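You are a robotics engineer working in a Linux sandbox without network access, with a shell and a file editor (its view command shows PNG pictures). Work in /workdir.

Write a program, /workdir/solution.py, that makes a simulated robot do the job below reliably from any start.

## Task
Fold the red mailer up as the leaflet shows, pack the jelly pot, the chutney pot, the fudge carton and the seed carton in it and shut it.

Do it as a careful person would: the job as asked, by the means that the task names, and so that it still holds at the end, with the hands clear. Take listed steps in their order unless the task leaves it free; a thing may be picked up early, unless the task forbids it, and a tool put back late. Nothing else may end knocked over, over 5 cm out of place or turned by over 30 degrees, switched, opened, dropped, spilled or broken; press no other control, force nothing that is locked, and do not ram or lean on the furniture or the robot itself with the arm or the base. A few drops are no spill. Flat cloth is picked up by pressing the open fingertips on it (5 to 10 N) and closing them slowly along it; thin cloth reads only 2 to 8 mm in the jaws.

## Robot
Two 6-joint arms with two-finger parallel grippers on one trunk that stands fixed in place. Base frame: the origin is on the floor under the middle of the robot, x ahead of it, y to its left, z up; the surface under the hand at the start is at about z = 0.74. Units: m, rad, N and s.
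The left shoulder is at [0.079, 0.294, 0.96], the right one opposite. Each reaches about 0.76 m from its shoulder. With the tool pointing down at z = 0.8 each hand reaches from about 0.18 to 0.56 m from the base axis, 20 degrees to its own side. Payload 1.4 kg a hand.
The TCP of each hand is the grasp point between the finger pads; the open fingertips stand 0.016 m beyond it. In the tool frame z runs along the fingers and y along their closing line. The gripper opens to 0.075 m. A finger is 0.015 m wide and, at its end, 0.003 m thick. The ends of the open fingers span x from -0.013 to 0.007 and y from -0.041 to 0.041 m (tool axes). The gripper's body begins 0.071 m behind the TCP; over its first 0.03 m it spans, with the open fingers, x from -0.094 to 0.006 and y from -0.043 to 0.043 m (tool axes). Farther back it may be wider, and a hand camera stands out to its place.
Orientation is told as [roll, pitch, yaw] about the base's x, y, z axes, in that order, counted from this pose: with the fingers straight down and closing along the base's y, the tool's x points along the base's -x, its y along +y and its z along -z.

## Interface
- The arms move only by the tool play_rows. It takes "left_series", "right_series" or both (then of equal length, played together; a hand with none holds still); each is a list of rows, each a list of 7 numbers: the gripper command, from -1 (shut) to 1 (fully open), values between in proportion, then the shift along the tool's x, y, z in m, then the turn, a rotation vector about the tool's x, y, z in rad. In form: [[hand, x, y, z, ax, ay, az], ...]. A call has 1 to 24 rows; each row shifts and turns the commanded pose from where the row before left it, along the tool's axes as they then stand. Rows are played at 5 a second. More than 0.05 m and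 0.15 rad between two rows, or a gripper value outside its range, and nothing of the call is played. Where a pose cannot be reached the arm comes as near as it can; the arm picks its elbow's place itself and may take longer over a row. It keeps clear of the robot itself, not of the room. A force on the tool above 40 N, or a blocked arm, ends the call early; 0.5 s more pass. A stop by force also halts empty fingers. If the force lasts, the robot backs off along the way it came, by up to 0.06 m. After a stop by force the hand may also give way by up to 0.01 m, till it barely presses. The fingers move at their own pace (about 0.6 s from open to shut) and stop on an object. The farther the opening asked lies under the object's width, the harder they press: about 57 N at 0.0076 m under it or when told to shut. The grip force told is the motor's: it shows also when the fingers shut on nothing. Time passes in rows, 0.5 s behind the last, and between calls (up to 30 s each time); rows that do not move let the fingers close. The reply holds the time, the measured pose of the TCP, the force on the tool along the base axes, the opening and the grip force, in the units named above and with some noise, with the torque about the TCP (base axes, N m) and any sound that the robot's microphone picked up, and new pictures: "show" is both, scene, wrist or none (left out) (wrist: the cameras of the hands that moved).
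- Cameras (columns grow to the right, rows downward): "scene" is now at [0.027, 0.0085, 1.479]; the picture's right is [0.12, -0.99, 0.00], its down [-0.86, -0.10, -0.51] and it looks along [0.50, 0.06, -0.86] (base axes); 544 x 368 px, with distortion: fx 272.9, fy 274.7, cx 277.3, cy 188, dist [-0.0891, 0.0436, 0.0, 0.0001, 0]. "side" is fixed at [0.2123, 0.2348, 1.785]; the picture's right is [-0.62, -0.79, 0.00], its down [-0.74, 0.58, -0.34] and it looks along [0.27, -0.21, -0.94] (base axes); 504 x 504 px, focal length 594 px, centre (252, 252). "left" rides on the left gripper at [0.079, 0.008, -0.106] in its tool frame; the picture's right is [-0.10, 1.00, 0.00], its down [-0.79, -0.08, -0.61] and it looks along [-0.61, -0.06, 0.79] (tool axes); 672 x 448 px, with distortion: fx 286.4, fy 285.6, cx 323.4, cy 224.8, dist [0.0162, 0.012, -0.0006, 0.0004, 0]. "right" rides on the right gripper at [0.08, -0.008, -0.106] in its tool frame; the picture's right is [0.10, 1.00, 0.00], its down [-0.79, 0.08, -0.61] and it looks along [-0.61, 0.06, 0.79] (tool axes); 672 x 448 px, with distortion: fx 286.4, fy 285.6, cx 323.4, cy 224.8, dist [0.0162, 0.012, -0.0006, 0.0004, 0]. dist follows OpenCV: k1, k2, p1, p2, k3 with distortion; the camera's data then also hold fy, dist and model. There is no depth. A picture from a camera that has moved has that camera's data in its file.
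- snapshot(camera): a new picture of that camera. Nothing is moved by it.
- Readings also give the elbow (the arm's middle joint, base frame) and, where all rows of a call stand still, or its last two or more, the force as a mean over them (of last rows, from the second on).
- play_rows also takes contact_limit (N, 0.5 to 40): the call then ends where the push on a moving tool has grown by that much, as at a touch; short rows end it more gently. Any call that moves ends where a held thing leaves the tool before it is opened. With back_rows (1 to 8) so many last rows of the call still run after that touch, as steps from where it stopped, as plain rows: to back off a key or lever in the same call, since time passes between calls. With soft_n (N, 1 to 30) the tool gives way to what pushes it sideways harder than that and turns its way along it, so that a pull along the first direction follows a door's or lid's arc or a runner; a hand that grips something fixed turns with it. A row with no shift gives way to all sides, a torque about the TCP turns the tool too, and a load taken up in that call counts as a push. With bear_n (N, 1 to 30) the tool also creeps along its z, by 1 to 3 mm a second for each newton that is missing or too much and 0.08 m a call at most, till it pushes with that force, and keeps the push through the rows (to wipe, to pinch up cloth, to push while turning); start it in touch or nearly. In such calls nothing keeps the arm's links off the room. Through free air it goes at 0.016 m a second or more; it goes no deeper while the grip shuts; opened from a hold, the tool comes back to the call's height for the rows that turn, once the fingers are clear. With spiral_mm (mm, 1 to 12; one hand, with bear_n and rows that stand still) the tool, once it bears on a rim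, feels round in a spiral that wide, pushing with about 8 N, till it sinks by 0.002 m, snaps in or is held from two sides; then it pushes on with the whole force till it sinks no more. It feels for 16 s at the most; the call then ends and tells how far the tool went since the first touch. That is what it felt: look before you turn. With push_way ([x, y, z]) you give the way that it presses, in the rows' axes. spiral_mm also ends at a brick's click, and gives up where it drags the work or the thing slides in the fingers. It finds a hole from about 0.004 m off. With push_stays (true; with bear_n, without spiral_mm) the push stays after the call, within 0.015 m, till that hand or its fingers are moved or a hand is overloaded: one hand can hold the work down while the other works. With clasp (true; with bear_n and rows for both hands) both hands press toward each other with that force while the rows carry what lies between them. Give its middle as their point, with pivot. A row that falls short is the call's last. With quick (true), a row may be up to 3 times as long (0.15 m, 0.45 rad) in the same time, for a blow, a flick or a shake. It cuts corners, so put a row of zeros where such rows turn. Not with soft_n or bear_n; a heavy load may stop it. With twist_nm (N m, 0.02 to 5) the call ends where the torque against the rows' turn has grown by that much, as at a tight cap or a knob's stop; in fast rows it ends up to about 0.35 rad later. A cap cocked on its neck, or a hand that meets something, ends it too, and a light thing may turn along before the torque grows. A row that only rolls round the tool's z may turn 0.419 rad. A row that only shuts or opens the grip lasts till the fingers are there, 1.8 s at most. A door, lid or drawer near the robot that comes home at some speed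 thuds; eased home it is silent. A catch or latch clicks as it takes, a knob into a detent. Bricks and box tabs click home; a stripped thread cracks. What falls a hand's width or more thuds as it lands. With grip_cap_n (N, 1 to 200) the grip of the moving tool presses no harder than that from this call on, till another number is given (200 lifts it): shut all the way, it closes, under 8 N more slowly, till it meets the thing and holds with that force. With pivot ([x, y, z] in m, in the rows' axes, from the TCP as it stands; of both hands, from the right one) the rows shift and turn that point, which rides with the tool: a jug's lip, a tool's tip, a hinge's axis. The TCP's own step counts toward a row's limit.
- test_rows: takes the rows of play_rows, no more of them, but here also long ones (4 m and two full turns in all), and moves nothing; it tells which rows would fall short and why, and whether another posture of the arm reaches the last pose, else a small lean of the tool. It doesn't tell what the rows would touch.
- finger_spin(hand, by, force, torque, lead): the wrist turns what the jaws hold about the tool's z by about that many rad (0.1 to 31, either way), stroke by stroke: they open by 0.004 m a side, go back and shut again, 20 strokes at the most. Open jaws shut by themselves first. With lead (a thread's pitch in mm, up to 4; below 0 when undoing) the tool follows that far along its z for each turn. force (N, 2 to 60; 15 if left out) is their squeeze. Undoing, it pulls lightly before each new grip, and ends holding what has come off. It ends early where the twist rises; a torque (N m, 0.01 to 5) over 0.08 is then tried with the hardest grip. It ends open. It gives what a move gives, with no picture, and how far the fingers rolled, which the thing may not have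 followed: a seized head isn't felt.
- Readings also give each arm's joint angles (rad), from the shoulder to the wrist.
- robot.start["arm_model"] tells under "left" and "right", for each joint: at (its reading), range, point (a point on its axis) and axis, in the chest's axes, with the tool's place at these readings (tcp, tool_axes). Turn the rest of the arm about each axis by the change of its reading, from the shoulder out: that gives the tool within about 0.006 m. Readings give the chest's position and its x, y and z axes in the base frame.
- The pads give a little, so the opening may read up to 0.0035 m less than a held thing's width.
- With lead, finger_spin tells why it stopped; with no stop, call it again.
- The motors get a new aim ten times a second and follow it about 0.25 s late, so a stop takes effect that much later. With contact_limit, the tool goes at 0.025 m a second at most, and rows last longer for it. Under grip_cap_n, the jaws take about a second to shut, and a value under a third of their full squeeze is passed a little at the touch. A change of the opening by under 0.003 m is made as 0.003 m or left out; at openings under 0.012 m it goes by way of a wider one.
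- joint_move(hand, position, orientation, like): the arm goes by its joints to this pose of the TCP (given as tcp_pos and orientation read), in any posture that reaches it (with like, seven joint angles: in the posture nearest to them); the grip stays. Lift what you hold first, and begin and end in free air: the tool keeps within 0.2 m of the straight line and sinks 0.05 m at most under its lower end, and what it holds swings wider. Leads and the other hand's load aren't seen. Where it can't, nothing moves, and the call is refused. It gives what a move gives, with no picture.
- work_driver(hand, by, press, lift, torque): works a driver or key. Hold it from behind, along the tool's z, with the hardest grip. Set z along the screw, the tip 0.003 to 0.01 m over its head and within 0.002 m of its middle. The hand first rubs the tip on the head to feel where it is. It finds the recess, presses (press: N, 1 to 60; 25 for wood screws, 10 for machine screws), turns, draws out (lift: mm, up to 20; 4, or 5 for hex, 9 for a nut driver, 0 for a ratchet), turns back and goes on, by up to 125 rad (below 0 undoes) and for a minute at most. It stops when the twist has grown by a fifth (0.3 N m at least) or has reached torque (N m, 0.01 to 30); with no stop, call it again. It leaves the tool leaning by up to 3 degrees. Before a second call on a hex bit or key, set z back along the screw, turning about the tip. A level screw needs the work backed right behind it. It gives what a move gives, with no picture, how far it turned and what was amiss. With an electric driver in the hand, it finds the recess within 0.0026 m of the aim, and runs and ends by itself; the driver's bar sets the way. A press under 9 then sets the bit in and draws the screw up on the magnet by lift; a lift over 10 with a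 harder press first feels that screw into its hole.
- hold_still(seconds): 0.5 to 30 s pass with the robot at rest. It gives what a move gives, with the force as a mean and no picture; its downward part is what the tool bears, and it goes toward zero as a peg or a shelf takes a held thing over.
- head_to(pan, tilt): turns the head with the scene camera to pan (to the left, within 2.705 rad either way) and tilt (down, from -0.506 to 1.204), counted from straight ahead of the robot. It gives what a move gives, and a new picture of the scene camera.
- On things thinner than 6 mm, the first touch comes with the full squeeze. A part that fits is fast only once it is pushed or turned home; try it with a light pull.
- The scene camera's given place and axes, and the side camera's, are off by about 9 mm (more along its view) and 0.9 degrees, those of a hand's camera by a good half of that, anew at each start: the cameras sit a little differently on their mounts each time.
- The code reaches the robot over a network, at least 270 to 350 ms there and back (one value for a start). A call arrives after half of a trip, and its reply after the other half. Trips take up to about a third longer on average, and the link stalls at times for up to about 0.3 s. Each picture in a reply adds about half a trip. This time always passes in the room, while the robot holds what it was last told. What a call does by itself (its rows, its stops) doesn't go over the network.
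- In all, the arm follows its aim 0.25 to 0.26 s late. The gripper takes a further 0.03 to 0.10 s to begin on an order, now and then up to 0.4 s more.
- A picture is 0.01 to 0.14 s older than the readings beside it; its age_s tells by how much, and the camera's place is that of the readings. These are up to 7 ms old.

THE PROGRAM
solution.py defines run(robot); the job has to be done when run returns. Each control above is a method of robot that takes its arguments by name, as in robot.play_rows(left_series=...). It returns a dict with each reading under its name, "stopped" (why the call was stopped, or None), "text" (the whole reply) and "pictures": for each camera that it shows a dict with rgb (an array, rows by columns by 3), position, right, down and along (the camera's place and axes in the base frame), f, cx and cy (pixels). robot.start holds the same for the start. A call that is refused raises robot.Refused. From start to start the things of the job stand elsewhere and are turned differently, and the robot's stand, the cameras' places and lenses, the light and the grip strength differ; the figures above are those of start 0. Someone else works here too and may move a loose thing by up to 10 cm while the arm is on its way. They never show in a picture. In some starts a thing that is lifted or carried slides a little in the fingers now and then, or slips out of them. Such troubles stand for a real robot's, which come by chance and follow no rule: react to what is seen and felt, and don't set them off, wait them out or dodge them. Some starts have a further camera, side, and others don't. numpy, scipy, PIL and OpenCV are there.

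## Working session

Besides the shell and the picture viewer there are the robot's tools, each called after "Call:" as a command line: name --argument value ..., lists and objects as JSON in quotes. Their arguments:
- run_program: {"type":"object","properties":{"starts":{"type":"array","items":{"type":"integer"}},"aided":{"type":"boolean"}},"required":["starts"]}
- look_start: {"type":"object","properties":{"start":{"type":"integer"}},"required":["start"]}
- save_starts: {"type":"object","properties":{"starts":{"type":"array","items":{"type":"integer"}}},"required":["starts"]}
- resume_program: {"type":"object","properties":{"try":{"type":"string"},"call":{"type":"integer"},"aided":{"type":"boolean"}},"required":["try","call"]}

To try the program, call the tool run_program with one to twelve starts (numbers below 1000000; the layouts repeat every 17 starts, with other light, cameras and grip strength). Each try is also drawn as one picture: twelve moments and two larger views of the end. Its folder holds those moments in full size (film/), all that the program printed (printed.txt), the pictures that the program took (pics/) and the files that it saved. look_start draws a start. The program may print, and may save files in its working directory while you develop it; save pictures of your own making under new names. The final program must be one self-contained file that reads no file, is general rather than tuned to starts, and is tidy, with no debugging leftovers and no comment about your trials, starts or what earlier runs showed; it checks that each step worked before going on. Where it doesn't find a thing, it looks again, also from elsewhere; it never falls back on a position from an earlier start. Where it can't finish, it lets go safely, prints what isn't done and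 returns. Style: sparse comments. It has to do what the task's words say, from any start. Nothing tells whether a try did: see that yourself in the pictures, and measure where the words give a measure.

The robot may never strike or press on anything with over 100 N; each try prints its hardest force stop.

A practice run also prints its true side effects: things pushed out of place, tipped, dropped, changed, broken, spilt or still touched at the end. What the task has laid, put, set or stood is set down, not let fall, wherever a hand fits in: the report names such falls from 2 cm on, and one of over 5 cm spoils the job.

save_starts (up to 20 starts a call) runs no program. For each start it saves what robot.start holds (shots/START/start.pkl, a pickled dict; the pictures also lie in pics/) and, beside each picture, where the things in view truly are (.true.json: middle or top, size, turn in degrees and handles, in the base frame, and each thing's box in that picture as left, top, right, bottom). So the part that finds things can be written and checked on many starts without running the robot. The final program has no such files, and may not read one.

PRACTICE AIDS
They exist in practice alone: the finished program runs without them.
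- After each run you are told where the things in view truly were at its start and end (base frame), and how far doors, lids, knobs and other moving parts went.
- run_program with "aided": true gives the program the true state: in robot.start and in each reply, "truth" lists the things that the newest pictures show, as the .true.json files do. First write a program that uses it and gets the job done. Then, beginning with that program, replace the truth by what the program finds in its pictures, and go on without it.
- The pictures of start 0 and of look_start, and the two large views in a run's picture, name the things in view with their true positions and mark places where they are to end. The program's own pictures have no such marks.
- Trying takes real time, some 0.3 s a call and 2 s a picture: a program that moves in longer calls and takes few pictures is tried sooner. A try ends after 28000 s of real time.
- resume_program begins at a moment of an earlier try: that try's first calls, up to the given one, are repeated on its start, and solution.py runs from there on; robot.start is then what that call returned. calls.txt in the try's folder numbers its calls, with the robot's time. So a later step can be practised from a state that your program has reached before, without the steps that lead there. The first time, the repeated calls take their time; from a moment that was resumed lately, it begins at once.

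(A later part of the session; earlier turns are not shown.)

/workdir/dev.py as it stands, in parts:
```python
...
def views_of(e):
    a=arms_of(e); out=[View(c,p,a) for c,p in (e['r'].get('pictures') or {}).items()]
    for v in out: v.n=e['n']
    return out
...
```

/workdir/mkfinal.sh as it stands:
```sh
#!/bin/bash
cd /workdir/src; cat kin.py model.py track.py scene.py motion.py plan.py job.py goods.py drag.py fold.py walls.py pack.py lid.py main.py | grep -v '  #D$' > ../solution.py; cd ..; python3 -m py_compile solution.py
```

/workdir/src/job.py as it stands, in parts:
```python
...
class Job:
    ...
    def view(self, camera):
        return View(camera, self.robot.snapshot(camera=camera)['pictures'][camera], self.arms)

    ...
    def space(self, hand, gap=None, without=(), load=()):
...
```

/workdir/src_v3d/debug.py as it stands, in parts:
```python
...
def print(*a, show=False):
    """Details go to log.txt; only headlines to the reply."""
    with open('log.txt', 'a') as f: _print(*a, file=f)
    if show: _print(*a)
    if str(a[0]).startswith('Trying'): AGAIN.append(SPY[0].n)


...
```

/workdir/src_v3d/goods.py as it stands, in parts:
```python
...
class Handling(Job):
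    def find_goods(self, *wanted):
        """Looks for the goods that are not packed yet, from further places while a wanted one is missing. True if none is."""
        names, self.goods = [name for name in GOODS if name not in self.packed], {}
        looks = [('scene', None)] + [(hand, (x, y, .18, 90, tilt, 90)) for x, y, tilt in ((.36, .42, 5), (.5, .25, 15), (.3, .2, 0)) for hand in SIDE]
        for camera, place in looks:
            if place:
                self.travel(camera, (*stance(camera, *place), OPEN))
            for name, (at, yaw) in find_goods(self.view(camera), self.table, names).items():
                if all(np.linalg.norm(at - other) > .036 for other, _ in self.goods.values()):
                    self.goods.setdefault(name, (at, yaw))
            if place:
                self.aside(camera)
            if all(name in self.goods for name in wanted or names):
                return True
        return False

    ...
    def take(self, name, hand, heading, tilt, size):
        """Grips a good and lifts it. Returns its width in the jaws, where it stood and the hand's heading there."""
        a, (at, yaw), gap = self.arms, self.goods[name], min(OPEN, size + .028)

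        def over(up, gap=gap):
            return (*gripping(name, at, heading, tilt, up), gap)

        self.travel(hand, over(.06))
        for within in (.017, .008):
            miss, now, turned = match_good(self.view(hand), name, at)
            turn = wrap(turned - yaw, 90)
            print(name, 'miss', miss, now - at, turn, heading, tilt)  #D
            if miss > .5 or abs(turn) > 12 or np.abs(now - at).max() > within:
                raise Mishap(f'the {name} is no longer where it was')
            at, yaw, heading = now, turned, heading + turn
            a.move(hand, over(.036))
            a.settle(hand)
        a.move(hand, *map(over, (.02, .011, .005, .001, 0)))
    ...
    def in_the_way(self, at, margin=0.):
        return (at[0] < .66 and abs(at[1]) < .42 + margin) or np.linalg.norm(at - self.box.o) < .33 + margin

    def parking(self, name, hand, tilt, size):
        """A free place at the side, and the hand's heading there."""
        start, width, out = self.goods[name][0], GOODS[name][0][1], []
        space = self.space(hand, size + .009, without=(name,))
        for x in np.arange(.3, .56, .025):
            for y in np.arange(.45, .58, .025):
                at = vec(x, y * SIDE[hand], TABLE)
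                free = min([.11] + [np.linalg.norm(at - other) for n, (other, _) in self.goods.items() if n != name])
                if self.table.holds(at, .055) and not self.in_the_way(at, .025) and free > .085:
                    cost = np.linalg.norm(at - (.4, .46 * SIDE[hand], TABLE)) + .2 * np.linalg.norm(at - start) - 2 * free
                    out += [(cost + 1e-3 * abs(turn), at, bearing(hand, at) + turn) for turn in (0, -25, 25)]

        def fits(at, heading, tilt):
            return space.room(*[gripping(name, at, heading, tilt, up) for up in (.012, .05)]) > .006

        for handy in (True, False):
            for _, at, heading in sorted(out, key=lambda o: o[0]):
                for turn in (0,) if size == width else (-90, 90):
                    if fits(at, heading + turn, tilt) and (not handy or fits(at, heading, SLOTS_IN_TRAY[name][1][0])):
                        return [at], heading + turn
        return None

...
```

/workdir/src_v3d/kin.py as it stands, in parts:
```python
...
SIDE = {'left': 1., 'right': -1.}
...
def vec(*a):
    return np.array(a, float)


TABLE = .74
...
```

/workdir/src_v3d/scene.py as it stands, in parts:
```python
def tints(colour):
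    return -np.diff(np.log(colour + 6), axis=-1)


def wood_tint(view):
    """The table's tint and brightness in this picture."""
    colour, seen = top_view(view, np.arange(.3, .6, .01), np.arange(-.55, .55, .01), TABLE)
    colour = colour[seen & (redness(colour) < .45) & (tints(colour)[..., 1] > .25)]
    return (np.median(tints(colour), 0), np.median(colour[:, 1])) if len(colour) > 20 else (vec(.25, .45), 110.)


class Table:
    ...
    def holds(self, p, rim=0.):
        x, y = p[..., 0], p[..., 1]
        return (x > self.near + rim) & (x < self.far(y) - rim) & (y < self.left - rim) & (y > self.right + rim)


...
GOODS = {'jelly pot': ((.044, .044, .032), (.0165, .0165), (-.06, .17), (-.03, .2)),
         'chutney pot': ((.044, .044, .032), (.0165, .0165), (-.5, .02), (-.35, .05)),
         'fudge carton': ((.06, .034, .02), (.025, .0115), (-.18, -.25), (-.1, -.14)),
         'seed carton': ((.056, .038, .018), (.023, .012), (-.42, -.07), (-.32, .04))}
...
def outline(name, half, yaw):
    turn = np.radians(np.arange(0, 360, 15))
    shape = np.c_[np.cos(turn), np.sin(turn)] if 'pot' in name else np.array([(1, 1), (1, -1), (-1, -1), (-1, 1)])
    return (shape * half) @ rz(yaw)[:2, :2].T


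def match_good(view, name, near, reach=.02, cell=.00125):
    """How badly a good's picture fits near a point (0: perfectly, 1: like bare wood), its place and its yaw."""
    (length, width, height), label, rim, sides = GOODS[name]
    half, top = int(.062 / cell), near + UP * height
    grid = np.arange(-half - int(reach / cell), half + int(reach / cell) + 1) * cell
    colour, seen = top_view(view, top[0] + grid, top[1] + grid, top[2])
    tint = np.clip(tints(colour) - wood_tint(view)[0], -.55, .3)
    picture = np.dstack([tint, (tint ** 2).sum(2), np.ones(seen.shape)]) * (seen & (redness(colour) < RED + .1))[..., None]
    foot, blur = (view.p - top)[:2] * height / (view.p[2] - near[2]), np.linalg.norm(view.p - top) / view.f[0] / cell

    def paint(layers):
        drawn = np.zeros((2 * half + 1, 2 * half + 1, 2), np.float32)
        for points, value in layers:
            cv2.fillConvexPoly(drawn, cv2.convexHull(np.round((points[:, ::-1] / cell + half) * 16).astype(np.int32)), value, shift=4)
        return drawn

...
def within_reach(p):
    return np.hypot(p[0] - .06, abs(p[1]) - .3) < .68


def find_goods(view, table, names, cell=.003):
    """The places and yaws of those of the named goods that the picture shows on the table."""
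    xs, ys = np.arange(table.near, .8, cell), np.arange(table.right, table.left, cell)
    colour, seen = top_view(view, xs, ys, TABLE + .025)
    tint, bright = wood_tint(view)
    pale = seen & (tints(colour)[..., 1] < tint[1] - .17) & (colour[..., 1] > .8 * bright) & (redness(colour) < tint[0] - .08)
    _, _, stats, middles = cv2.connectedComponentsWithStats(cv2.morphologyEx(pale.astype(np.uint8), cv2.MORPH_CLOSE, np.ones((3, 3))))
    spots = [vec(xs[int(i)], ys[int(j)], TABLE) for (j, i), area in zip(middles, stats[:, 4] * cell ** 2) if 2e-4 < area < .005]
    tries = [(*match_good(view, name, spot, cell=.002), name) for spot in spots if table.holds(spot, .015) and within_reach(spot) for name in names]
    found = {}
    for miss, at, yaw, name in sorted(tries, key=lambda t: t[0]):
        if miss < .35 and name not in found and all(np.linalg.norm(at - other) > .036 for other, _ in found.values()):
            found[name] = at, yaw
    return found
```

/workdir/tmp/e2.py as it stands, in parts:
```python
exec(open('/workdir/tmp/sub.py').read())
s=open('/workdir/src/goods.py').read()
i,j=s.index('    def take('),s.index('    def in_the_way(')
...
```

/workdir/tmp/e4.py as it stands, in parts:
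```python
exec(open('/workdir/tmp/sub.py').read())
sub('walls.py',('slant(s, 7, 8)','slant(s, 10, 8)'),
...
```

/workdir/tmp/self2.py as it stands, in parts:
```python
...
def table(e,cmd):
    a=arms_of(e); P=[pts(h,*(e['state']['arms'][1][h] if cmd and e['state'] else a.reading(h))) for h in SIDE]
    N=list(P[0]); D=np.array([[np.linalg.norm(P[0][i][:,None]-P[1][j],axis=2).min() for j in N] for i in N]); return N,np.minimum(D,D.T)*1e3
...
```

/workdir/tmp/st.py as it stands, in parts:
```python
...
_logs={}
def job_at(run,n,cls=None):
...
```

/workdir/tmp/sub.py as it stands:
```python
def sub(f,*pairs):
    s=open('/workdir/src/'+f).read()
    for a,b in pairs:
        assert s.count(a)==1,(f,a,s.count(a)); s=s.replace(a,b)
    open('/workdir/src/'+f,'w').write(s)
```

```bash
cd /workdir && for r in runs/06[0-8]_*; do grep -H -A1 "Trying again" $r/log.txt 2>/dev/null| grep -v "not to be seen" | grep Trying | cut -c1-170; done; sed -n 1,200p src/pack.py
```

```text
runs/063_start0/log.txt:Trying again: the right hand finds no free way
runs/063_start0/log.txt:Trying again: the right hand finds no free way
runs/063_start0/log.txt:Trying again: the right hand finds no free way
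runs/063_start11/log.txt:Trying again: stopped in row 2 (right hand): the force on the tool passed its limit at 40 N (the readings are from after the stop)
runs/063_start11/log.txt:Trying again: the right hand finds no free way
runs/063_start11/log.txt:Trying again: the right hand finds no free way
runs/063_start11/log.txt:Trying again: the right hand finds no free way
runs/063_start14/log.txt:Trying again: the right hand finds no free way
runs/063_start14/log.txt:Trying again: the right hand finds no free way
runs/063_start14/log.txt:Trying again: the right hand finds no free way
runs/063_start16/log.txt:Trying again: the left hand finds no free way
runs/063_start3/log.txt:Trying again: stopped in row 3 (right hand): the held thing left the tool
runs/063_start3/log.txt:Trying again: stopped in row 1 (left hand): the force on the tool passed its limit at 40 N (the readings are from after the stop)
runs/063_start3/log.txt:Trying again: the right hand finds no free way
runs/063_start3/log.txt:Trying again: the left hand finds no free way
runs/063_start3/log.txt:Trying again: the left hand finds no free way
runs/063_start3/log.txt:Trying again: the left hand finds no free way
runs/063_start4/log.txt:Trying again: the right hand finds no free way
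runs/063_start4/log.txt:Trying again: the left hand finds no free way
runs/063_start4/log.txt:Trying again: the left hand finds no free way
runs/063_start5/log.txt:Trying again: the right hand finds no free way
runs/063_start5/log.txt:Trying again: the right hand finds no free way
runs/063_start5/log.txt:Trying again: the side flap has not come up
runs/063_start5/log.txt:Trying again: the left hand finds no free way
runs/063_start5/log.txt:Trying again: out of reach
runs/063_start5/log.txt:Trying again: the left hand finds no free way
runs/063_start7/log.txt:Trying again: the right hand finds no free way
runs/063_start7/log.txt:Trying again: the left hand finds no free way
runs/063_start7/log.txt:Trying again: the left hand finds no free way
runs/063_start7/log.txt:Trying again: the left hand finds no free way
runs/065_start0/log.txt:Trying again: the left hand finds no free way
runs/065_start1/log.txt:Trying again: stopped in row 5 (left hand): the force on the tool passed its limit at 40 N (the readings are from after the stop)
runs/065_start1/log.txt:Trying again: the left hand finds no free way
runs/065_start11/log.txt:Trying again: stopped in row 3 (right hand): the held thing left the tool
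runs/065_start11/log.txt:Trying again: the left hand finds no free way
runs/065_start11/log.txt:Trying again: the inner wall does not go down
runs/065_start11/log.txt:Trying again: the inner wall does not go down
runs/065_start11/log.txt:Trying again: stopped in row 11 (left hand): the force on the tool passed its limit at 40 N (the readings are from after the stop)
runs/065_start11/log.txt:Trying again: the inner wall does not go down
runs/065_start11/log.txt:Trying again: the inner wall does not go down
runs/065_start16/log.txt:Trying again: the jelly pot is no longer where it was
runs/065_start3/log.txt:Trying again: the seed carton is no longer where it was
runs/065_start3/log.txt:Trying again: stopped in row 3 (left hand): the held thing left the tool
runs/065_start4/log.txt:Trying again: stopped in row 4 (right hand): the force on the tool passed its limit at 40 N (the readings are from after the stop)
runs/065_start4/log.txt:Trying again: stopped in row 5 (right hand): the force on the tool passed its limit at 40 N (the readings are from after the stop)
runs/065_start4/log.txt:Trying again: stopped in row 4 (right hand): the force on the tool passed its limit at 40 N (the readings are from after the stop)
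runs/065_start4/log.txt:Trying again: the left hand finds no free way
runs/065_start5/log.txt:Trying again: stopped in row 1 (left hand): the held thing left the tool
runs/065_start6/log.txt:Trying again: the chutney pot does not go down
runs/065_start7/log.txt:Trying again: the left hand finds no free way
runs/066_start12/log.txt:Trying again: stopped in row 3 (right hand): the force on the tool passed its limit at 40 N (the readings are from after the stop)
runs/066_start13/log.txt:Trying again: stopped in row 3 (left hand): the force on the tool passed its limit at 40 N (the readings are from after the stop)
runs/066_start13/log.txt:Trying again: the jelly pot is no longer where it was
runs/066_start13/log.txt:Trying again: the chutney pot does not go down
runs/066_start15/log.txt:Trying again: the chutney pot does not go down
runs/066_start15/log.txt:Trying again: the chutney pot is no longer where it was
runs/066_start2/log.txt:Trying again: out of reach
runs/066_start8/log.txt:Trying again: the fudge carton is not in the fingers
runs/066_start8/log.txt:Trying again: the fudge carton is no longer where it was
runs/066_start8/log.txt:Trying again: the fudge carton is no longer where it was
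runs/066_start8/log.txt:Trying again: the fudge carton is no longer where it was
runs/066_start8/log.txt:Trying again: the fudge carton is no longer where it was
runs/066_start8/log.txt:Trying again: the fudge carton is no longer where it was
runs/067_start21/log.txt:Trying again: the lid does not lean back
runs/067_start21/log.txt:Trying again: the right hand finds no free way
runs/067_start21/log.txt:Trying again: the right hand finds no free way
runs/067_start21/log.txt:Trying again: the right hand finds no free way
runs/067_start21/log.txt:Trying again: the right hand finds no free way
runs/067_start24/log.txt:Trying again: stopped in row 13 (left hand): the force on the tool passed its limit at 40 N (the readings are from after the stop)
runs/067_start24/log.txt:Trying again: the lid does not lean back
runs/067_start24/log.txt:Trying again: the right hand finds no free way
runs/067_start24/log.txt:Trying again: the right hand finds no free way
runs/067_start24/log.txt:Trying again: the right hand has no hold
runs/067_start24/log.txt:Trying again: the right hand finds no free way
runs/067_start28/log.txt:Trying again: the fudge carton is no longer where it was
runs/067_start30/log.txt:Trying again: stopped in row 1 (left hand): the held thing left the tool
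runs/067_start31/log.txt:Trying again: the side flap has not come up
runs/067_start33/log.txt:Trying again: out of reach
runs/068_start35/log.txt:Trying again: stopped in row 3 (left hand): the force on the tool passed its limit at 40 N (the readings are from after the stop)
runs/068_start35/log.txt:Trying again: the fudge carton is no longer where it was
runs/068_start38/log.txt:Trying again: the seed carton is no longer where it was
runs/068_start43/log.txt:Trying again: stopped in row 6 (left hand): the held thing left the tool
runs/068_start50/log.txt:Trying again: stopped in row 3 (left hand): the held thing left the tool
runs/068_start50/log.txt:Trying again: stopped in row 3 (right hand): the held thing left the tool


class Packing(Walls):
    def check_tray(self, hand, name):
        """Counts a good as packed if the hand's camera shows one more label in the tray."""
        (slot, _), view, cell = SLOTS_IN_TRAY[name], self.view(hand), .002
        grid = np.stack(np.broadcast_arrays(np.arange(-.09, .09, cell)[:, None], np.arange(-.056, .056, cell), CARD + GOODS[name][0][2]), -1)
        px = view.project(self.box.world(grid))
        pale = (redness(view.sample(px)) < RED) & view.sees(px)
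        spots = grid[cv2.erode(pale.astype(np.uint8), np.ones((8, 8)), borderValue=0) > 0][:, :2]
        for other in self.packed.values():
            spots = spots[np.linalg.norm(spots - other, axis=1) > .036]
        if len(spots) > 8:
            nearest = spots[np.linalg.norm(spots - slot, axis=1).argmin()]
            self.packed[name] = spots[np.linalg.norm(spots - nearest, axis=1) < .025].mean(0)
        print(name, 'packed', len(spots), self.packed.get(name), self.box.local(self.robot.true(self.robot.T[name]['centre'])) if name in self.robot.T else '')  #D

    def pack(self, name):
        slot, tilts = SLOTS_IN_TRAY[name]
        hand = 'left' if slot[0] < 0 else 'right'

        def place():
            self.look()
            at = vec(*slot)
            nearest = min(self.packed.values(), key=lambda other: np.linalg.norm(other - at), default=at + (0, .1))
            away = unit(at - nearest)
            at += away * np.clip(.051 - np.linalg.norm(at - nearest), 0, .007) * ('pot' in name)
            return [self.box.world((*at + away * d, CARD)) for d in (0, .005)], self.box.yaw + 90

        if not self.find_goods(name) or (np.abs(self.box.local(self.goods[name][0])[:2]) < (.1, .056)).all():
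            self.travel(hand, (*gripping(name, self.box.world((slot[0], -.01, CARD)), self.box.yaw + 90, 28, .11), .05))
        elif ways := self.grips(name, tilts):
            hand = ways[0][0]
            self.carry(name, ways[0], place, .085)
        else:
            return self.park(name)
        self.check_tray(hand, name)
        self.aside(hand)

    def pack_all(self):
        self.face_robot(.011)
        self.aside()
        for name in SLOTS_IN_TRAY:
            self.until(lambda: name in self.packed, lambda: self.pack(name), f'the {name} is not packed', tries=6)
```

```bash
cd /workdir && cp -r src src_v3e && python3 - <<'E'
exec(open('/workdir/tmp/sub.py').read())
sub('scene.py',
('''def match_good(view, name, near, reach=.02, cell=.00125):
    """How badly a good's picture fits near a point (0: perfectly, 1: like bare wood), its place and its yaw."""
''','''def match_good(view, name, near, goods, reach=.02, cell=.00125):
    """How badly a good's picture fits near a point (0: perfectly, 1: like bare wood), its place and its yaw.
    What the other known goods cover does not count."""
'''),
('''    tint = np.clip(tints(colour) - wood_tint(view)[0], -.55, .3)
''','''    seen = seen.astype(np.uint8)
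    for other in goods.keys() - {name}:
        (at, yaw), size = goods[other], vec(*GOODS[other][0])
        rays = outline(other, size[:2] / 2 + .002, yaw) + (at - view.p)[:2]
        cast = np.vstack([rays * (view.p - top)[2] / ((view.p - at)[2] - z) for z in (0, size[2])]) + (view.p - top)[:2]
        cv2.fillConvexPoly(seen, cv2.convexHull(np.round((cast[:, ::-1] - grid[0]) / cell).astype(np.int32)), 0)
    tint = np.clip(tints(colour) - wood_tint(view)[0], -.55, .3)
'''),
('''def find_goods(view, table, names, cell=.003):
    """The places and yaws of those of the named goods that the picture shows on the table."""
''','''def find_goods(view, table, names, found, cell=.003):
    """Adds to found the places and yaws of those of the named goods that the picture shows on the table."""
'''),
('''    tries = [(*match_good(view, name, spot, cell=.002), name) for spot in spots if table.holds(spot, .015) and within_reach(spot) for name in names]
    found = {}
    for miss, at, yaw, name in sorted(tries, key=lambda t: t[0]):
        if miss < .35 and name not in found and all(np.linalg.norm(at - other) > .036 for other, _ in found.values()):
            found[name] = at, yaw
    return found
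''','''    spots = [spot for spot in spots if table.holds(spot, .015) and within_reach(spot)]
    while True:
        tries = [(*match_good(view, name, spot, found, cell=.002), name) for spot in spots for name in names if name not in found]
        tries = [t for t in tries if t[0] < .35 and all(np.linalg.norm(t[1] - other) > .032 for other, _ in found.values())]
        if not tries:
            return
        _, at, yaw, name = min(tries, key=lambda t: t[0])
        found[name], spots = (at, yaw), [spot for spot in spots if np.linalg.norm(spot - at) > .02]
'''))
sub('goods.py',
('''            for name, (at, yaw) in find_goods(self.view(camera), self.table, names).items():
                if all(np.linalg.norm(at - other) > .036 for other, _ in self.goods.values()):
                    self.goods.setdefault(name, (at, yaw))
''','''            find_goods(self.view(camera), self.table, names, self.goods)
'''),
('match_good(self.view(hand), name, at)','match_good(self.view(hand), name, at, self.goods)'),
('''                free = min([.11] + [np.linalg.norm(at - other) for n, (other, _) in self.goods.items() if n != name])
                if self.table.holds(at, .055) and not self.in_the_way(at, .025) and free > .085:
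                    cost = np.linalg.norm(at - (.4, .46 * SIDE[hand], TABLE)) + .2 * np.linalg.norm(at - start) - 2 * free
''','''                free, passing = [min([.11] + [np.linalg.norm(way - other, axis=1).min() for other in others])
                                 for way in (at[None], np.linspace(at, start, 9)[:-2])]
                if self.table.holds(at, .055) and not self.in_the_way(at, .025) and free > .085:
                    cost = np.linalg.norm(at - (.4, .46 * SIDE[hand], TABLE)) + .2 * np.linalg.norm(at - start) - 2 * free - passing
'''),
('''        space = self.space(hand, size + .009, without=(name,))
        for x''','''        space, others = self.space(hand, size + .009, without=(name,)), [at for n, (at, _) in self.goods.items() if n != name]
        for x'''))
E
grep -n "match_good\|find_goods" src/*.py | grep -v "^src/scene\|^src/goods"
cat > tmp/f43.py <<'E'
exec(open('/workdir/tmp/st.py').read())
import time
run='068_start43'
j=job_at(run,96)
L=_logs[run]
for e in L:
    if 94<=e['n']<=114 and e['call'].startswith('snap'):
        for v in views_of(e):
            f={}; t=time.time(); find_goods(v,j.table,list(GOODS),f)
            print(e['n'],v.name,{k:np.round(a[0],3) for k,a in f.items()}, round(time.time()-t,2))
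            for name,at in (('jelly pot',vec(.348,.439,TABLE)),('chutney pot',vec(.398,.45,TABLE))):
                m=match_good(v,name,at,f,cell=.002); print('   ',name,round(float(m[0]),2),np.round(m[1]-at,3))
E
python3 tmp/f43.py
```

```text
src/pack.py:30:        if not self.find_goods(name) or (np.abs(self.box.local(self.goods[name][0])[:2]) < (.1, .056)).all():
94 scene {'fudge carton': array([ 0.334, -0.463,  0.74 ]), 'seed carton': array([ 0.407, -0.535,  0.74 ]), 'chutney pot': array([0.399, 0.449, 0.74 ]), 'jelly pot': array([0.348, 0.439, 0.74 ])} 0.45
    jelly pot 0.08 [0. 0. 0.]
    chutney pot 0.11 [0. 0. 0.]
95 scene {'fudge carton': array([ 0.333, -0.463,  0.74 ]), 'seed carton': array([ 0.407, -0.535,  0.74 ]), 'chutney pot': array([0.399, 0.449, 0.74 ]), 'jelly pot': array([0.348, 0.439, 0.74 ])} 0.45
    jelly pot 0.08 [0. 0. 0.]
    chutney pot 0.11 [0. 0. 0.]
96 scene {'fudge carton': array([ 0.333, -0.463,  0.74 ]), 'seed carton': array([ 0.407, -0.535,  0.74 ]), 'chutney pot': array([0.399, 0.449, 0.74 ]), 'jelly pot': array([0.348, 0.439, 0.74 ])} 0.46
    jelly pot 0.08 [0. 0. 0.]
    chutney pot 0.11 [0. 0. 0.]
98 left {'chutney pot': array([0.399, 0.45 , 0.74 ]), 'jelly pot': array([0.35, 0.44, 0.74])} 0.24
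    jelly pot 0.14 [0.002 0.    0.   ]
    chutney pot 0.1 [0.002 0.    0.   ]
101 right {'fudge carton': array([ 0.333, -0.465,  0.74 ]), 'seed carton': array([ 0.405, -0.537,  0.74 ])} 0.21
    jelly pot 0.6 [-0.02 -0.02  0.  ]
    chutney pot 0.6 [-0.02 -0.02  0.  ]
104 left {} 0.01
    jelly pot 0.6 [-0.02 -0.02  0.  ]
    chutney pot 0.6 [-0.02 -0.02  0.  ]
107 right {} 0.01
    jelly pot 0.6 [-0.02 -0.02  0.  ]
    chutney pot 0.6 [-0.02 -0.02  0.  ]
110 left {'chutney pot': array([0.4  , 0.453, 0.74 ]), 'jelly pot': array([0.348, 0.441, 0.74 ])} 0.24
    jelly pot 0.15 [0.    0.002 0.   ]
    chutney pot 0.12 [0.    0.002 0.   ]
113 right {'fudge carton': array([ 0.333, -0.465,  0.74 ]), 'seed carton': array([ 0.407, -0.537,  0.74 ])} 0.21
    jelly pot 0.6 [-0.02 -0.02  0.  ]
    chutney pot 0.6 [-0.02 -0.02  0.  ]
```

```bash
cd /workdir && for r in runs/06[5-8]_*; do grep -H -A1 "Trying again.*40 N" $r/log.txt 2>/dev/null| grep " at " | grep -v Trying | cut -c1-200; done; ./lg 068_start35 ears sideL | cut -c1-260 | head -70
```

```text
runs/065_start1/log.txt-   at raise_back_wall:1505 move:780 play:762
runs/065_start11/log.txt-   at roll:1781 roll_side:1735 move:780 play:762
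runs/065_start4/log.txt-   at <lambda>:1263 park:1248 take:1178 move:780 play:762
runs/065_start4/log.txt-   at <lambda>:1263 park:1249 carry:1204 move:780 play:762
runs/065_start4/log.txt-   at <lambda>:1263 park:1248 take:1178 move:780 play:762
runs/066_start12/log.txt-   at roll:1797 raise_side:1710 move:780 play:762
runs/066_start13/log.txt-   at front_wall:1488 see_saw:1480 move:780 play:762
runs/067_start24/log.txt-   at front_wall:1509 press:1404 move:780 play:762
runs/068_start35/log.txt-   at <lambda>:1690 ear:1677 move:780 play:762
== ears@288
 look#294 d[-2 -2] y-0.6 sh0.51 0s fearR=-13+26 WRONG
#299 pinch l[-2 -59 27] F[-0.5 0.3 2.9] g2 | M[2 0 2] y1 t0 | front=90 back=82 bearR=-1 bearL=-1
#301 turned l[0 -61 29] F[-0.2 -0.3 0.7] g2 | M[5 -2 2] y0 t1 | back=80
 look#307 d[-1 0] y-0.2 sh0.73 0s 
 look#311 d[-1 1] y-0.2 sh0.64 0s 
#315 pinch l[-57 -62 25] F[-0.5 -0.2 -5 ] g2 | M[1 -3 1] | 
 look#317 d[-1 2] y-1.0 sh0.68 0s fearR=-13+26 WRONG
#322 bearR 5 [135 66 26] r[136 64 25] F[0.7 -1.2 0.6] g0 | M[1 -2 2] y1 t1 | bearR=10
#323 bearR 30 [133 51 29] r[133 53 31] F[-2.1 -0.8 -1.1] g0 | M[1 -2 4] y1 t2 | front=92 bearR=26
#324 bearR 60 [122 37 32] r[121 37 31] F[-1.7 -0.7 -0.4] g0 | M[1 -2 2] y1 t1 | front=91 bearR=60
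#325 bearR 80 [111 31 33] r[111 31 33] F[-2.6 0.3 -1.3] g0 | M[1 -2 2] y1 t0 | bearR=80
#326 bearR 95 [102 30 33] r[101 32 37] F[-2.4 0.5 -1.4] g0 | M[1 -2 2] y1 t0 | bearR=97
#327 bearR 95 [102 30 33] r[102 29 35] F[-3 0.9 -2.4] g0 | M[1 -2 2] y1 t0 | 
#328 held r[102 29 35] F[-3.1 1 -2.5] g0 | M[1 -2 2] y1 t0 | 
 look#333 d[-1 0] y-0.4 sh0.71 0s 
#337 bearR 45 [128 43 30] r[129 45 31] F[-0 -0.2 -0.1] g0 |  bearR=67
#338 bearR 70 [117 34 32] r[114 35 33] F[0 -0.1 0.1] g0 |  bearR=86
#339 bearR 90 [105 30 33] r[101 33 35] F[-0.4 -0.7 0.9] g0 |  bearR=104
#340 bearR 112 [92 31 33] r[89 31 34] F[-0.7 0.8 -0.6] g0 |  back=74 bearR=121
#341 bearR 133 [80 36 32] r[80 36 33] F[-0.9 2.4 -3 ] g0 |  bearR=136
#342 bearR 152 [71 44 30] r[75 45 30] F[-0.6 1.9 -2 ] g0 |  back=72 bearR=149
#343 bearR 152 [71 44 30] r[72 45 30] F[-0.6 1.6 -1.6] g0 |  bearR=151
#344 held r[72 45 31] F[-0.6 1.8 -1.8] g0 |  
 look#349 d[-1 -1] y-0.6 sh0.67 0s fearR=-13+26 WRONG
#354 fearR 0 [135 -64 26] r[133 -66 29] F[-1 1.6 -3.3] g0 | M[1 1 2] y1 t0 | fearR=-5 bearR=89
#355 fearR 22 [134 -51 27] r[133 -54 30] F[-1 2 -2.7] g0 | M[1 1 2] y1 t0 | fearR=15
#356 fearR 45 [128 -38 27] r[126 -39 29] F[-1.5 2.6 -2.8] g0 | M[0 3 1] y2 t0 | fearR=50
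#357 fearR 68 [118 -28 27] r[116 -27 29] F[-1.5 1.7 -2.3] g0 | M[0 3 2] y2 t0 | fearR=83
#358 fearR 90 [105 -24 27] r[104 -24 29] F[-2 1.2 -3.1] g0 | M[0 3 2] y2 t0 | fearR=112
#359 fearR 112 [92 -25 27] r[88 -24 29] F[-1.3 0.2 -1.9] g0 | M[0 3 2] y2 t0 | fearR=135
#360 fearR 133 [80 -30 27] r[78 -32 28] F[-1.1 -0 -2.5] g0 | M[0 3 2] y2 t0 | fearR=153
#361 fearR 152 [71 -38 27] r[72 -41 26] F[-0.8 -0.3 -2.3] g0 | M[0 3 2] y2 t0 | fearR=169
#362 fearR 152 [71 -38 27] r[72 -40 26] F[-1 -0.2 -2.4] g0 | M[0 3 2] y2 t0 | fearR=167
#363 held r[72 -40 26] F[-1 -0.2 -2.4] g0 | M[0 3 2] y2 t0 | 
 look#368 d[-1 -1] y-0.6 sh0.77 0s 
 look#374 d[-2 -1] y-0.8 sh0.72 0s 
#378 pinch r[54 -59 28] F[-0.5 -0.1 -6.6] g2 | M[2 0 2] y1 t0 | fearR=98
 look#380 d[1 -1] y-0.8 sh0.76 0s 
 >>#382 ['stopped in row 3 (left hand): the force on the tool passed its limit at 40 N (the readings are from after the stop); the commanded pose is now the mea']
Trying again: stopped in row 3 (left hand): the force on the tool passed its limit at 40 N (the readings are from after the stop)
 at <lambda>:1690 ear:1677 move:780 play:762
 look#391 d[0 2] y0.0 sh0.80 0s 
 look#395 d[-2 1] y-0.1 sh0.71 0s 
#400 pinch r[56 -60 32] F[-0.7 0.1 -7.5] g2 | M[2 0 1] | 
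 look#402 d[1 -1] y-0.3 sh0.76 0s 
#407 bearL 5 [-135 69 25] l[-137 65 20] F[0 -0.7 0.4] g0 | M[-1 1 2] y0 t1 | bearL=10
#408 bearL 30 [-133 55 29] l[-134 56 29] F[2.1 -0.9 -0.3] g0 | M[-1 1 4] y0 t3 | front=92 bearL=24
#409 bearL 60 [-122 41 34] l[-123 41 32] F[3.3 0.1 -0.6] g0 | M[-1 1 4] y0 t3 | bearL=56
#410 bearL 80 [-111 35 36] l[-110 35 38] F[2.9 0.9 -0.2] g0 |  front=90 bearL=84
#411 bearL 95 [-102 34 36] l[-101 34 40] F[3 1.1 -1 ] g0 |  bearL=98
#412 bearL 95 [-102 34 36] l[-101 34 40] F[3.1 1.1 -2 ] g0 |  
#413 held l[-101 34 40] F[3 1.1 -2 ] g0 |  
 look#418 d[0 1] y-0.0 sh0.68 0s 
#422 bearL 45 [-128 44 31] l[-129 47 32] F[0.1 -0.6 -0 ] g0 |  bearL=65
#423 bearL 70 [-117 34 33] l[-115 37 33] F[-0.2 -1.1 1.3] g0 |  bearL=84
#424 bearL 90 [-105 30 34] l[-103 33 37] F[1 0.1 -0.5] g0 |  bearL=101
#425 bearL 112 [-92 31 33] l[-90 32 35] F[1.2 0.6 -0.9] g0 |  back=74 bearL=120
#426 bearL 133 [-80 36 32] l[-82 38 34] F[0.8 0.3 0 ] g0 |  bearL=136
#427 bearL 152 [-71 44 30] l[-74 45 32] F[0.4 -0.1 0.7] g0 |  back=71 bearL=151
#428 bearL 152 [-71 44 30] l[-71 46 31] F[0.5 0.6 -0.2] g0 |  bearL=154
#429 held l[-70 46 31] F[0.6 0.7 -0.4] g0 |  
 look#434 d[0 0] y-0.1 sh0.69 0s 
#438 fearL -20 [-131 -76 26] l[-130 -78 25] F[-1.3 -0.9 2.9] g0 |  bearL=91
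#439 fearL 0 [-135 -64 26] l[-132 -59 27] F[-2.3 -1.5 5.8] g0 |  fearL=9
#440 fearL 22 [-134 -51 27] l[-131 -53 28] F[-1.1 0.5 2.6] g0 |  fearL=21
#441 fearL 45 [-128 -38 27] l[-125 -44 27] F[-1.9 0.4 4.6] g0 |  fearL=51
#442 fearL 68 [-118 -28 27] l[-120 -34 26] F[-0.7 0.7 3.3] g0 | M[1 2 1] | fearL=75
#443 fearL 90 [-105 -24 27] l[-109 -27 25] F[0.8 0.8 1.3] g0 | M[1 2 1] y-1 t0 | fearL=105
#444 fearL 112 [-92 -25 27] l[-92 -24 26] F[0.4 -0.3 2.6] g0 | M[1 2 1] y-1 t0 | fearL=131
```

```bash
cd /workdir && cat src/drag.py src/fold.py
```

```text
def _blank_depth(cell=.002):
    mask = np.zeros((260, 260), np.uint8)
    for *_, poly in PANELS.values():
        cv2.fillPoly(mask, [np.round((poly + (.26, .16)) / cell).astype(np.int32)], 1)
    return cv2.distanceTransform(mask, cv2.DIST_L2, 5) * cell


DEPTH = _blank_depth()


def depth_on_blank(uv):
    i = np.clip(np.round((uv[..., :2] + (.26, .16)) / .002).astype(int), 0, 259)
    return DEPTH[i[..., 1], i[..., 0]]


def pressing(hand, tip):
    out = vec(tip[0] - .06, tip[1] - .3 * SIDE[hand], 0)
    far = np.clip((np.linalg.norm(out) - .4) / .15, 0, 1)
    return tool(tip, vec(0, -.25 * SIDE[hand], -1) + .5 * far * unit(out), -U)


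class Dragging(Handling):
    def overlap(self, m):
        """How far a flat blank would reach into the leaflet."""
        rim = m.world(EDGE_AT)
        return (rim[:, 0] - self.table.far(rim[:, 1])).max()

    def strokes(self, shift, turn):
        """Two fingertip paths that drag the blank by shift and turn; the tips slip, so they go twice as far."""
        m, n = self.box, 6
        grid = np.array([(u, v, 0) for u in np.arange(-.21, .22, .02) for v in np.arange(-.1, .28, .02)])
        path = [m.world(grid[depth_on_blank(grid) > .012])]
        ok = np.ones(len(path[0]), bool)
        for i in range(n):
            o = m.o + shift * i / n
            path.append((path[-1] - o) @ rz(2 * turn / n).T + o + 2 * shift / n)
            after = Mailer(m.o + shift * (i + 1) / n, m.yaw + turn * (i + 1) / n)
            ok &= depth_on_blank(after.local(path[-1])) > .015
        path = np.array(path)
        ok &= self.table.holds(path, .02).all(0) & (np.linalg.norm(path[-1] - path[0], axis=1) < .2)
        can = {}
        for hand in SIDE:
            space = self.space(hand, 0, without=(*NAMES, OTHER[hand]))
            can[hand] = path[:, [k for k in np.flatnonzero(ok) if (path[:, k, 1] * SIDE[hand]).min() > -.15 and
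                                 space.room(*[pressing(hand, p + UP * .03) for p in path[::3, k]]) > .012]]
            if not can[hand].size:
                return None
        d = can['left'][:, :, None] - can['right'][:, None]
        apart = np.linalg.norm(d, axis=3).min(0)
        centre = np.linalg.norm((can['left'][0, :, None] + can['right'][0, None]) / 2 - m.world((0, .05, 0)), axis=2)
        score = np.where((d[..., 1].min(0) > .12) & (apart > .17), np.minimum(apart, .26) - .5 * centre, -1)
        i, j = np.unravel_index(score.argmax(), score.shape)
        return None if score[i, j] < 0 else {'left': can['left'][:, i], 'right': can['right'][:, j]}

    def drag_toward(self, goal):
        a, m = self.arms, self.box
        shift, turn = goal.o - m.o, wrap(goal.yaw - m.yaw, 180)
        say(self, f'drag {shift} {turn:.0f}', [])  #D
        for part in (1, .75, .55, .4, .3, .2, .12):
            over = max(self.overlap(m.moved(*shift[:2] * part * f, turn * part * f)) + .008 for f in (.5, .75, 1))
            step = shift * part - U * max(0, 1.5 * over)
            paths = self.strokes(step, turn * part)
            if paths:
                break
        else:
            raise Trouble('no way to drag the blank')
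        a.play({h: a.swing(h, ik(h, *pressing(h, p[0] + UP * .05))[0]) + [(*pressing(h, p[0] + UP * .03), 0)] * 2 for h, p in paths.items()})
        ways = {h: [pressing(h, q - UP * .009) for q in (*p[:-1], p[-1] + .012 * unit(p[-1] - p[-2]))] + [pressing(h, p[-1] + UP * .07)]
                for h, p in paths.items()}
        try:
            a.play(ways, step=.015)
            self.box = m.moved(*step[:2], turn * part)
        except Mishap:
            a.play({h: [a.raised(h, .07)] for h in SIDE}, step=.015)

    def drag(self):
        """Drags the flat blank to the middle, with its lid toward the left or the right."""
        yaw = 0 if abs(wrap(self.box.yaw, 180)) < 90 else 180
        goal = Mailer((.395, -.02 * cd(yaw), TABLE), yaw)
        goal = goal.moved(x=min(0, -self.overlap(goal) - .01))

        def there():
            self.look_at_blank()
            return np.linalg.norm(goal.o - self.box.o) < .012 and abs(wrap(yaw - self.box.yaw, 180)) < 4

        self.until(there, lambda: self.drag_toward(goal), 'the blank does not come into place', tries=16)


def behind(out, hinge, r, angle, off=0.):
    """A point at r from a hinge of the base, off behind a wall that stands at this angle."""
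    return out * (hinge + r * cd(angle) + off * sd(angle)) + UP * (CARD / 2 + r * sd(angle) - off * cd(angle))


class Folding(Dragging):
    """Raises the front and back walls while the blank lies crosswise."""

    def crosswise(self):
        """The hand at the front wall, the hand at the lid, and the way to the robot in the mailer's frame."""
        return ('right', 'left', -U) if cd(self.box.yaw) > 0 else ('left', 'right', U)

    def pad(self, out, side, tip, tilt, gap=.07, forward=0, finger=1):
        """The open hand with its outer (1) or inner (-1) fingertip at tip."""
        along = leaning(out, tilt) * cd(forward) - side * sd(forward)
        return (*self.pose(tip + finger * (UP * sd(tilt) - out * cd(tilt)) * gap / 2, along, side), gap)

    def pushing(self, hand, pose, tip, force):
        """The command for a pose in which the hand pushes at tip with that force, both in the mailer's frame."""
        return (*loaded(hand, *pose[:2], self.box.world(tip), self.box.R @ force), *pose[2:])

    def finger(self, hand, tip, along, camera, force=0 * U):
        return self.pushing(hand, (*self.pose(tip, along, camera), 0), tip, force)

    def press(self, hand, tip, along, camera, force=17, high=.04):
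        """Holds the mailer down with a shut hand."""
        a = self.arms
        self.approach(hand, lambda: self.finger(hand, tip + UP * high, along, camera))
        a.move(hand, self.pose(tip + UP * (high - .025), along, camera))
        a.settle(hand)
        self.holds[hand] = 'base'
        a.move(hand, self.pose(tip, along, camera), self.finger(hand, tip, along, camera, -UP * force), step=.01)
        say(self, 'press', [hand])  #D

    def on_panel(self, name, point, **angles):
        """Where a point of the flat blank is with hinges at these angles, and its panel's turn."""
        R, shift = frames({**self.box.ang, **self.known, **angles})[name]
        return R @ np.asarray(point, float) + shift, R

    def at_flap(self, hand, name, at, angle, along, camera):
        """The shut hand behind the point `at` of a flap that stands at this angle."""
        return self.finger(hand, self.on_panel(name, (*at, -.0035), **{name: angle})[0], along, camera)

    def push_flap(self, hand, name, at, force, stages, harder=0.):
        """Folds a flap through stages (angle, fingers, camera) with about that force, and that much harder at the end.
        It pushes more where the hand falls behind. Returns how hard the flap pushed back at each angle."""
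        a, m, extra, felt = self.arms, self.box, np.zeros(3), {}
        for k, (angle, *turn) in enumerate(stages + stages[-1:] * (2 if harder else 1)):
            tip, R = self.on_panel(name, (*at, -.0035), **{name: angle})
            bent = np.clip((angle - m.ang[name]) / (12 + max(0, m.ang[name]) / 2), 0, 1)
            a.move(hand, self.finger(hand, tip, *turn, R[:, 2] * (force * bent + harder * (k >= len(stages))) + extra), step=.012)
            say(self, f'{name} {angle:.0f} {np.round(tip * 1e3)}', [hand])  #D
            extra += .8 * a.lacking(hand, m.world(tip)) @ m.R * (bent > 0)
            extra *= min(1, (force + 1.5) / (np.linalg.norm(extra) + 1e-9))
            felt[angle] = a.push(hand) @ m.R @ R[:, 2]
        return felt

    def bend(self, hand, name, at, force, stages, seconds, harder=0.):
        """Overfolds a flap, lets the crease take a set, and backs off as the flap springs back."""
        felt = self.push_flap(hand, name, at, force, stages, harder)
        self.wait(seconds)
        say(self, 'held', [hand])  #D
        self.arms.move(hand, *[self.at_flap(hand, name, at, *stage) for stage in stages[::-1] if stage[0] > stages[-1][0] / 2 - 22], step=.02)
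        return felt

    def fold(self, name, least, act, expected):
        self.until(lambda: self.box.ang[name] > least, act, f'the fold "{name}" does not stay', expected)

    def prise(self):
        """Lifts the lid by friction on its far edge till its creases keep it off the table. True if it held."""
        a, (_, hand, near) = self.arms, self.crosswise()

        def at(beyond, angle, up, along=0., down=0.):
            tip = behind(V, .059, .2255 + beyond, angle, CARD / 2) + UP * up
            return self.pushing(hand, self.pad(V, near, tip, 11 - 1.2 * angle), tip, -along * (V * cd(angle) + UP * sd(angle)) - down * UP)

        self.travel(hand, at(.012, 0, .04))
        a.move(hand, at(.012, 0, .012))
        a.settle(hand)
        a.move(hand, *[at(.012, 0, 0, down=3)] * 2, step=.006)
        floor = self.box.local(a.point(hand))[2] - .035 * sd(11)
        a.move(hand, at(-.012, 0, floor, down=3.2), at(-.005, 0, floor, along=6, down=3.2), step=.006)
        say(self, 'push', [hand])  #D
        a.move(hand, *[at(-.005, x, 0, along=6) for x in np.linspace(0, 32, 9)], step=.012)
        say(self, 'up', [hand])  #D
        self.wait(3)
        held = a.push(hand) @ self.box.R @ V < -2.5
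        a.move(hand, at(.025, 32, 0), step=.02)
        self.look(dict(lid=6 if held else 1))
        say(self, 'prised', [hand])  #D
        return held

    def raise_lid(self):
        a, (f, b, near) = self.arms, self.crosswise()
        self.press(f, vec(0, -.025, CARD), leaning(-V, 47), near)
        self.look()
        if not any(self.prise() for _ in range(4)):
            raise Mishap('the lid does not come off the table')
        self.travel(b, self.pad(V, near, V * .31 + UP * .04, 48))
        a.move(b, self.pad(V, near, V * .303 + UP * .012, 48))
        a.settle(b)
        a.move(b, *[self.pad(V, near, vec(0, v, .004), 48) for v in (.303, .25)], step=.008)
        say(self, 'under', [b])  #D
        arc = [self.pad(V, near, behind(V, .059, .19, x, .003), min(48, 98 - .8 * x)) for x in range(10, 91, 10)]
        a.move(b, *arc, step=.025)
        self.wait(4)
        say(self, 'raised', [b])  #D
        a.move(b, *arc[:3:-1], self.pad(V, near, behind(V, .059, .26, 45), 45), step=.025)
        self.let_go(f, .03)

    def see_saw(self):
        """Tips the blank by its lid to get a finger under the front wall."""
        a, (f, b, near) = self.arms, self.crosswise()

        def on_lid(angle):
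            return self.finger(b, behind(V, .059, .15, angle, -.005), leaning(V, 25) - .2 * near, near)

        def low(v, z):
            return self.finger(f, near * .022 + vec(0, v, z), leaning(-V, 55), near)

        self.travel(f, low(-.15, .03))
        a.move(f, low(-.15, .012))
        self.travel(b, on_lid(self.box.ang['back'] + 40))
        a.move(b, *[on_lid(x) for x in (60, 45, 30, 15)], step=.015)
        say(self, 'tipped')  #D
        a.move(f, low(-.085, .008), step=.015)
        a.move(b, *[on_lid(x) for x in (30, 50, 75)], step=.015)
        self.look(dict(front=28))

    def front_wall(self):
        a, (f, b, near) = self.arms, self.crosswise()
        turn, u = (leaning(-V, 55), near), .022 * near[0]
        if self.box.ang['front'] < 30:
            self.see_saw()
        else:
            self.travel(f, self.at_flap(f, 'front', (u, -.14), 20, *turn))
        self.press(b, vec(u, .005, CARD), leaning(V, 25) - .15 * near, near, 15, .06)
        self.look(dict(front=max(30, self.box.ang['front'])))
        if self.box.ang['front'] < 12:
            raise Mishap('the finger is not under the front wall')
        a.move(f, self.at_flap(f, 'front', (u, -.104), 18, *turn), step=.012)
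        self.bend(f, 'front', (u, -.104), 5.3, [(x, *turn) for x in (35, 52, 69, 86, 103, 121, 138, 152)], 15, harder=4)
        a.move(f, self.at_flap(f, 'front', (u, -.15), 40, *turn))
        self.let_go(b, .09)

    def behind_lid(self, *angles):
        return [(x, leaning(V, np.clip(125 - .8 * x, 15, 55)), self.crosswise()[2]) for x in angles]

    def under_lid(self, r, angle):
        return self.at_flap(self.crosswise()[1], 'back', (0, .059 + r), *self.behind_lid(angle)[0])

    def raise_back_wall(self):
        a, (f, b, near) = self.arms, self.crosswise()
        self.travel(b, self.under_lid(.265, 9))
        a.move(b, self.under_lid(.26, 5.5), step=.01)
        a.settle(b)
        a.move(b, *[self.under_lid(*x) for x in ((.255, 4), (.245, 3.7), (.23, 4), (.2, 5), (.2, 20), (.2, 38))], step=.02)
        self.look()
        self.press(f, vec(0, .01, CARD), leaning(-V, 25) - .15 * near, near, 14, .06)
        self.look()
        a.move(b, *[self.under_lid(*x) for x in ((.2, 43), (.2, 58), (.195, 72), (.14, 72), (.1, 70))], step=.02)
        say(self, 'under', [b])  #D
        self.bend(b, 'back', (0, .149), 2.4, self.behind_lid(78, 92, 104), 3)
        a.move(b, self.under_lid(.1, 55), self.under_lid(.11, 35), step=.02)
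        self.let_go(f, .08)

    def back_wall(self):
        """Overfolds the back wall, with the other hand as a stop at the front."""
        a, (f, b, near) = self.arms, self.crosswise()

        def block(v, z, force=0):
            return self.finger(f, near * .022 + vec(0, v, z), leaning(-V, 55), near, -UP * force)

        self.travel(b, self.under_lid(.11, 35))
        self.approach(f, lambda: block(-.095, .02))
        a.move(f, block(-.066, .01))
        a.settle(f)
        a.move(f, block(-.066, .002), block(-.066, .002, 6), step=.008)
        say(self, 'block')  #D
        self.bend(b, 'back', (0, .117), 3.8, self.behind_lid(55, 72, 89, 106, 126, 148), 15)
        a.play({b: [self.under_lid(.11, 50)], f: [block(-.07, .012), block(-.12, .04)]})

    def end_walls(self):
        self.fold('back', 26, self.raise_lid, dict(back=33, lid=10))
        self.fold('front', 80, self.front_wall, dict(front=87, fearL=-14, fearR=-14))
        self.fold('back', 43, self.raise_back_wall, dict(back=50))
        self.fold('back', 77, self.back_wall, dict(back=83, lid=8))
```

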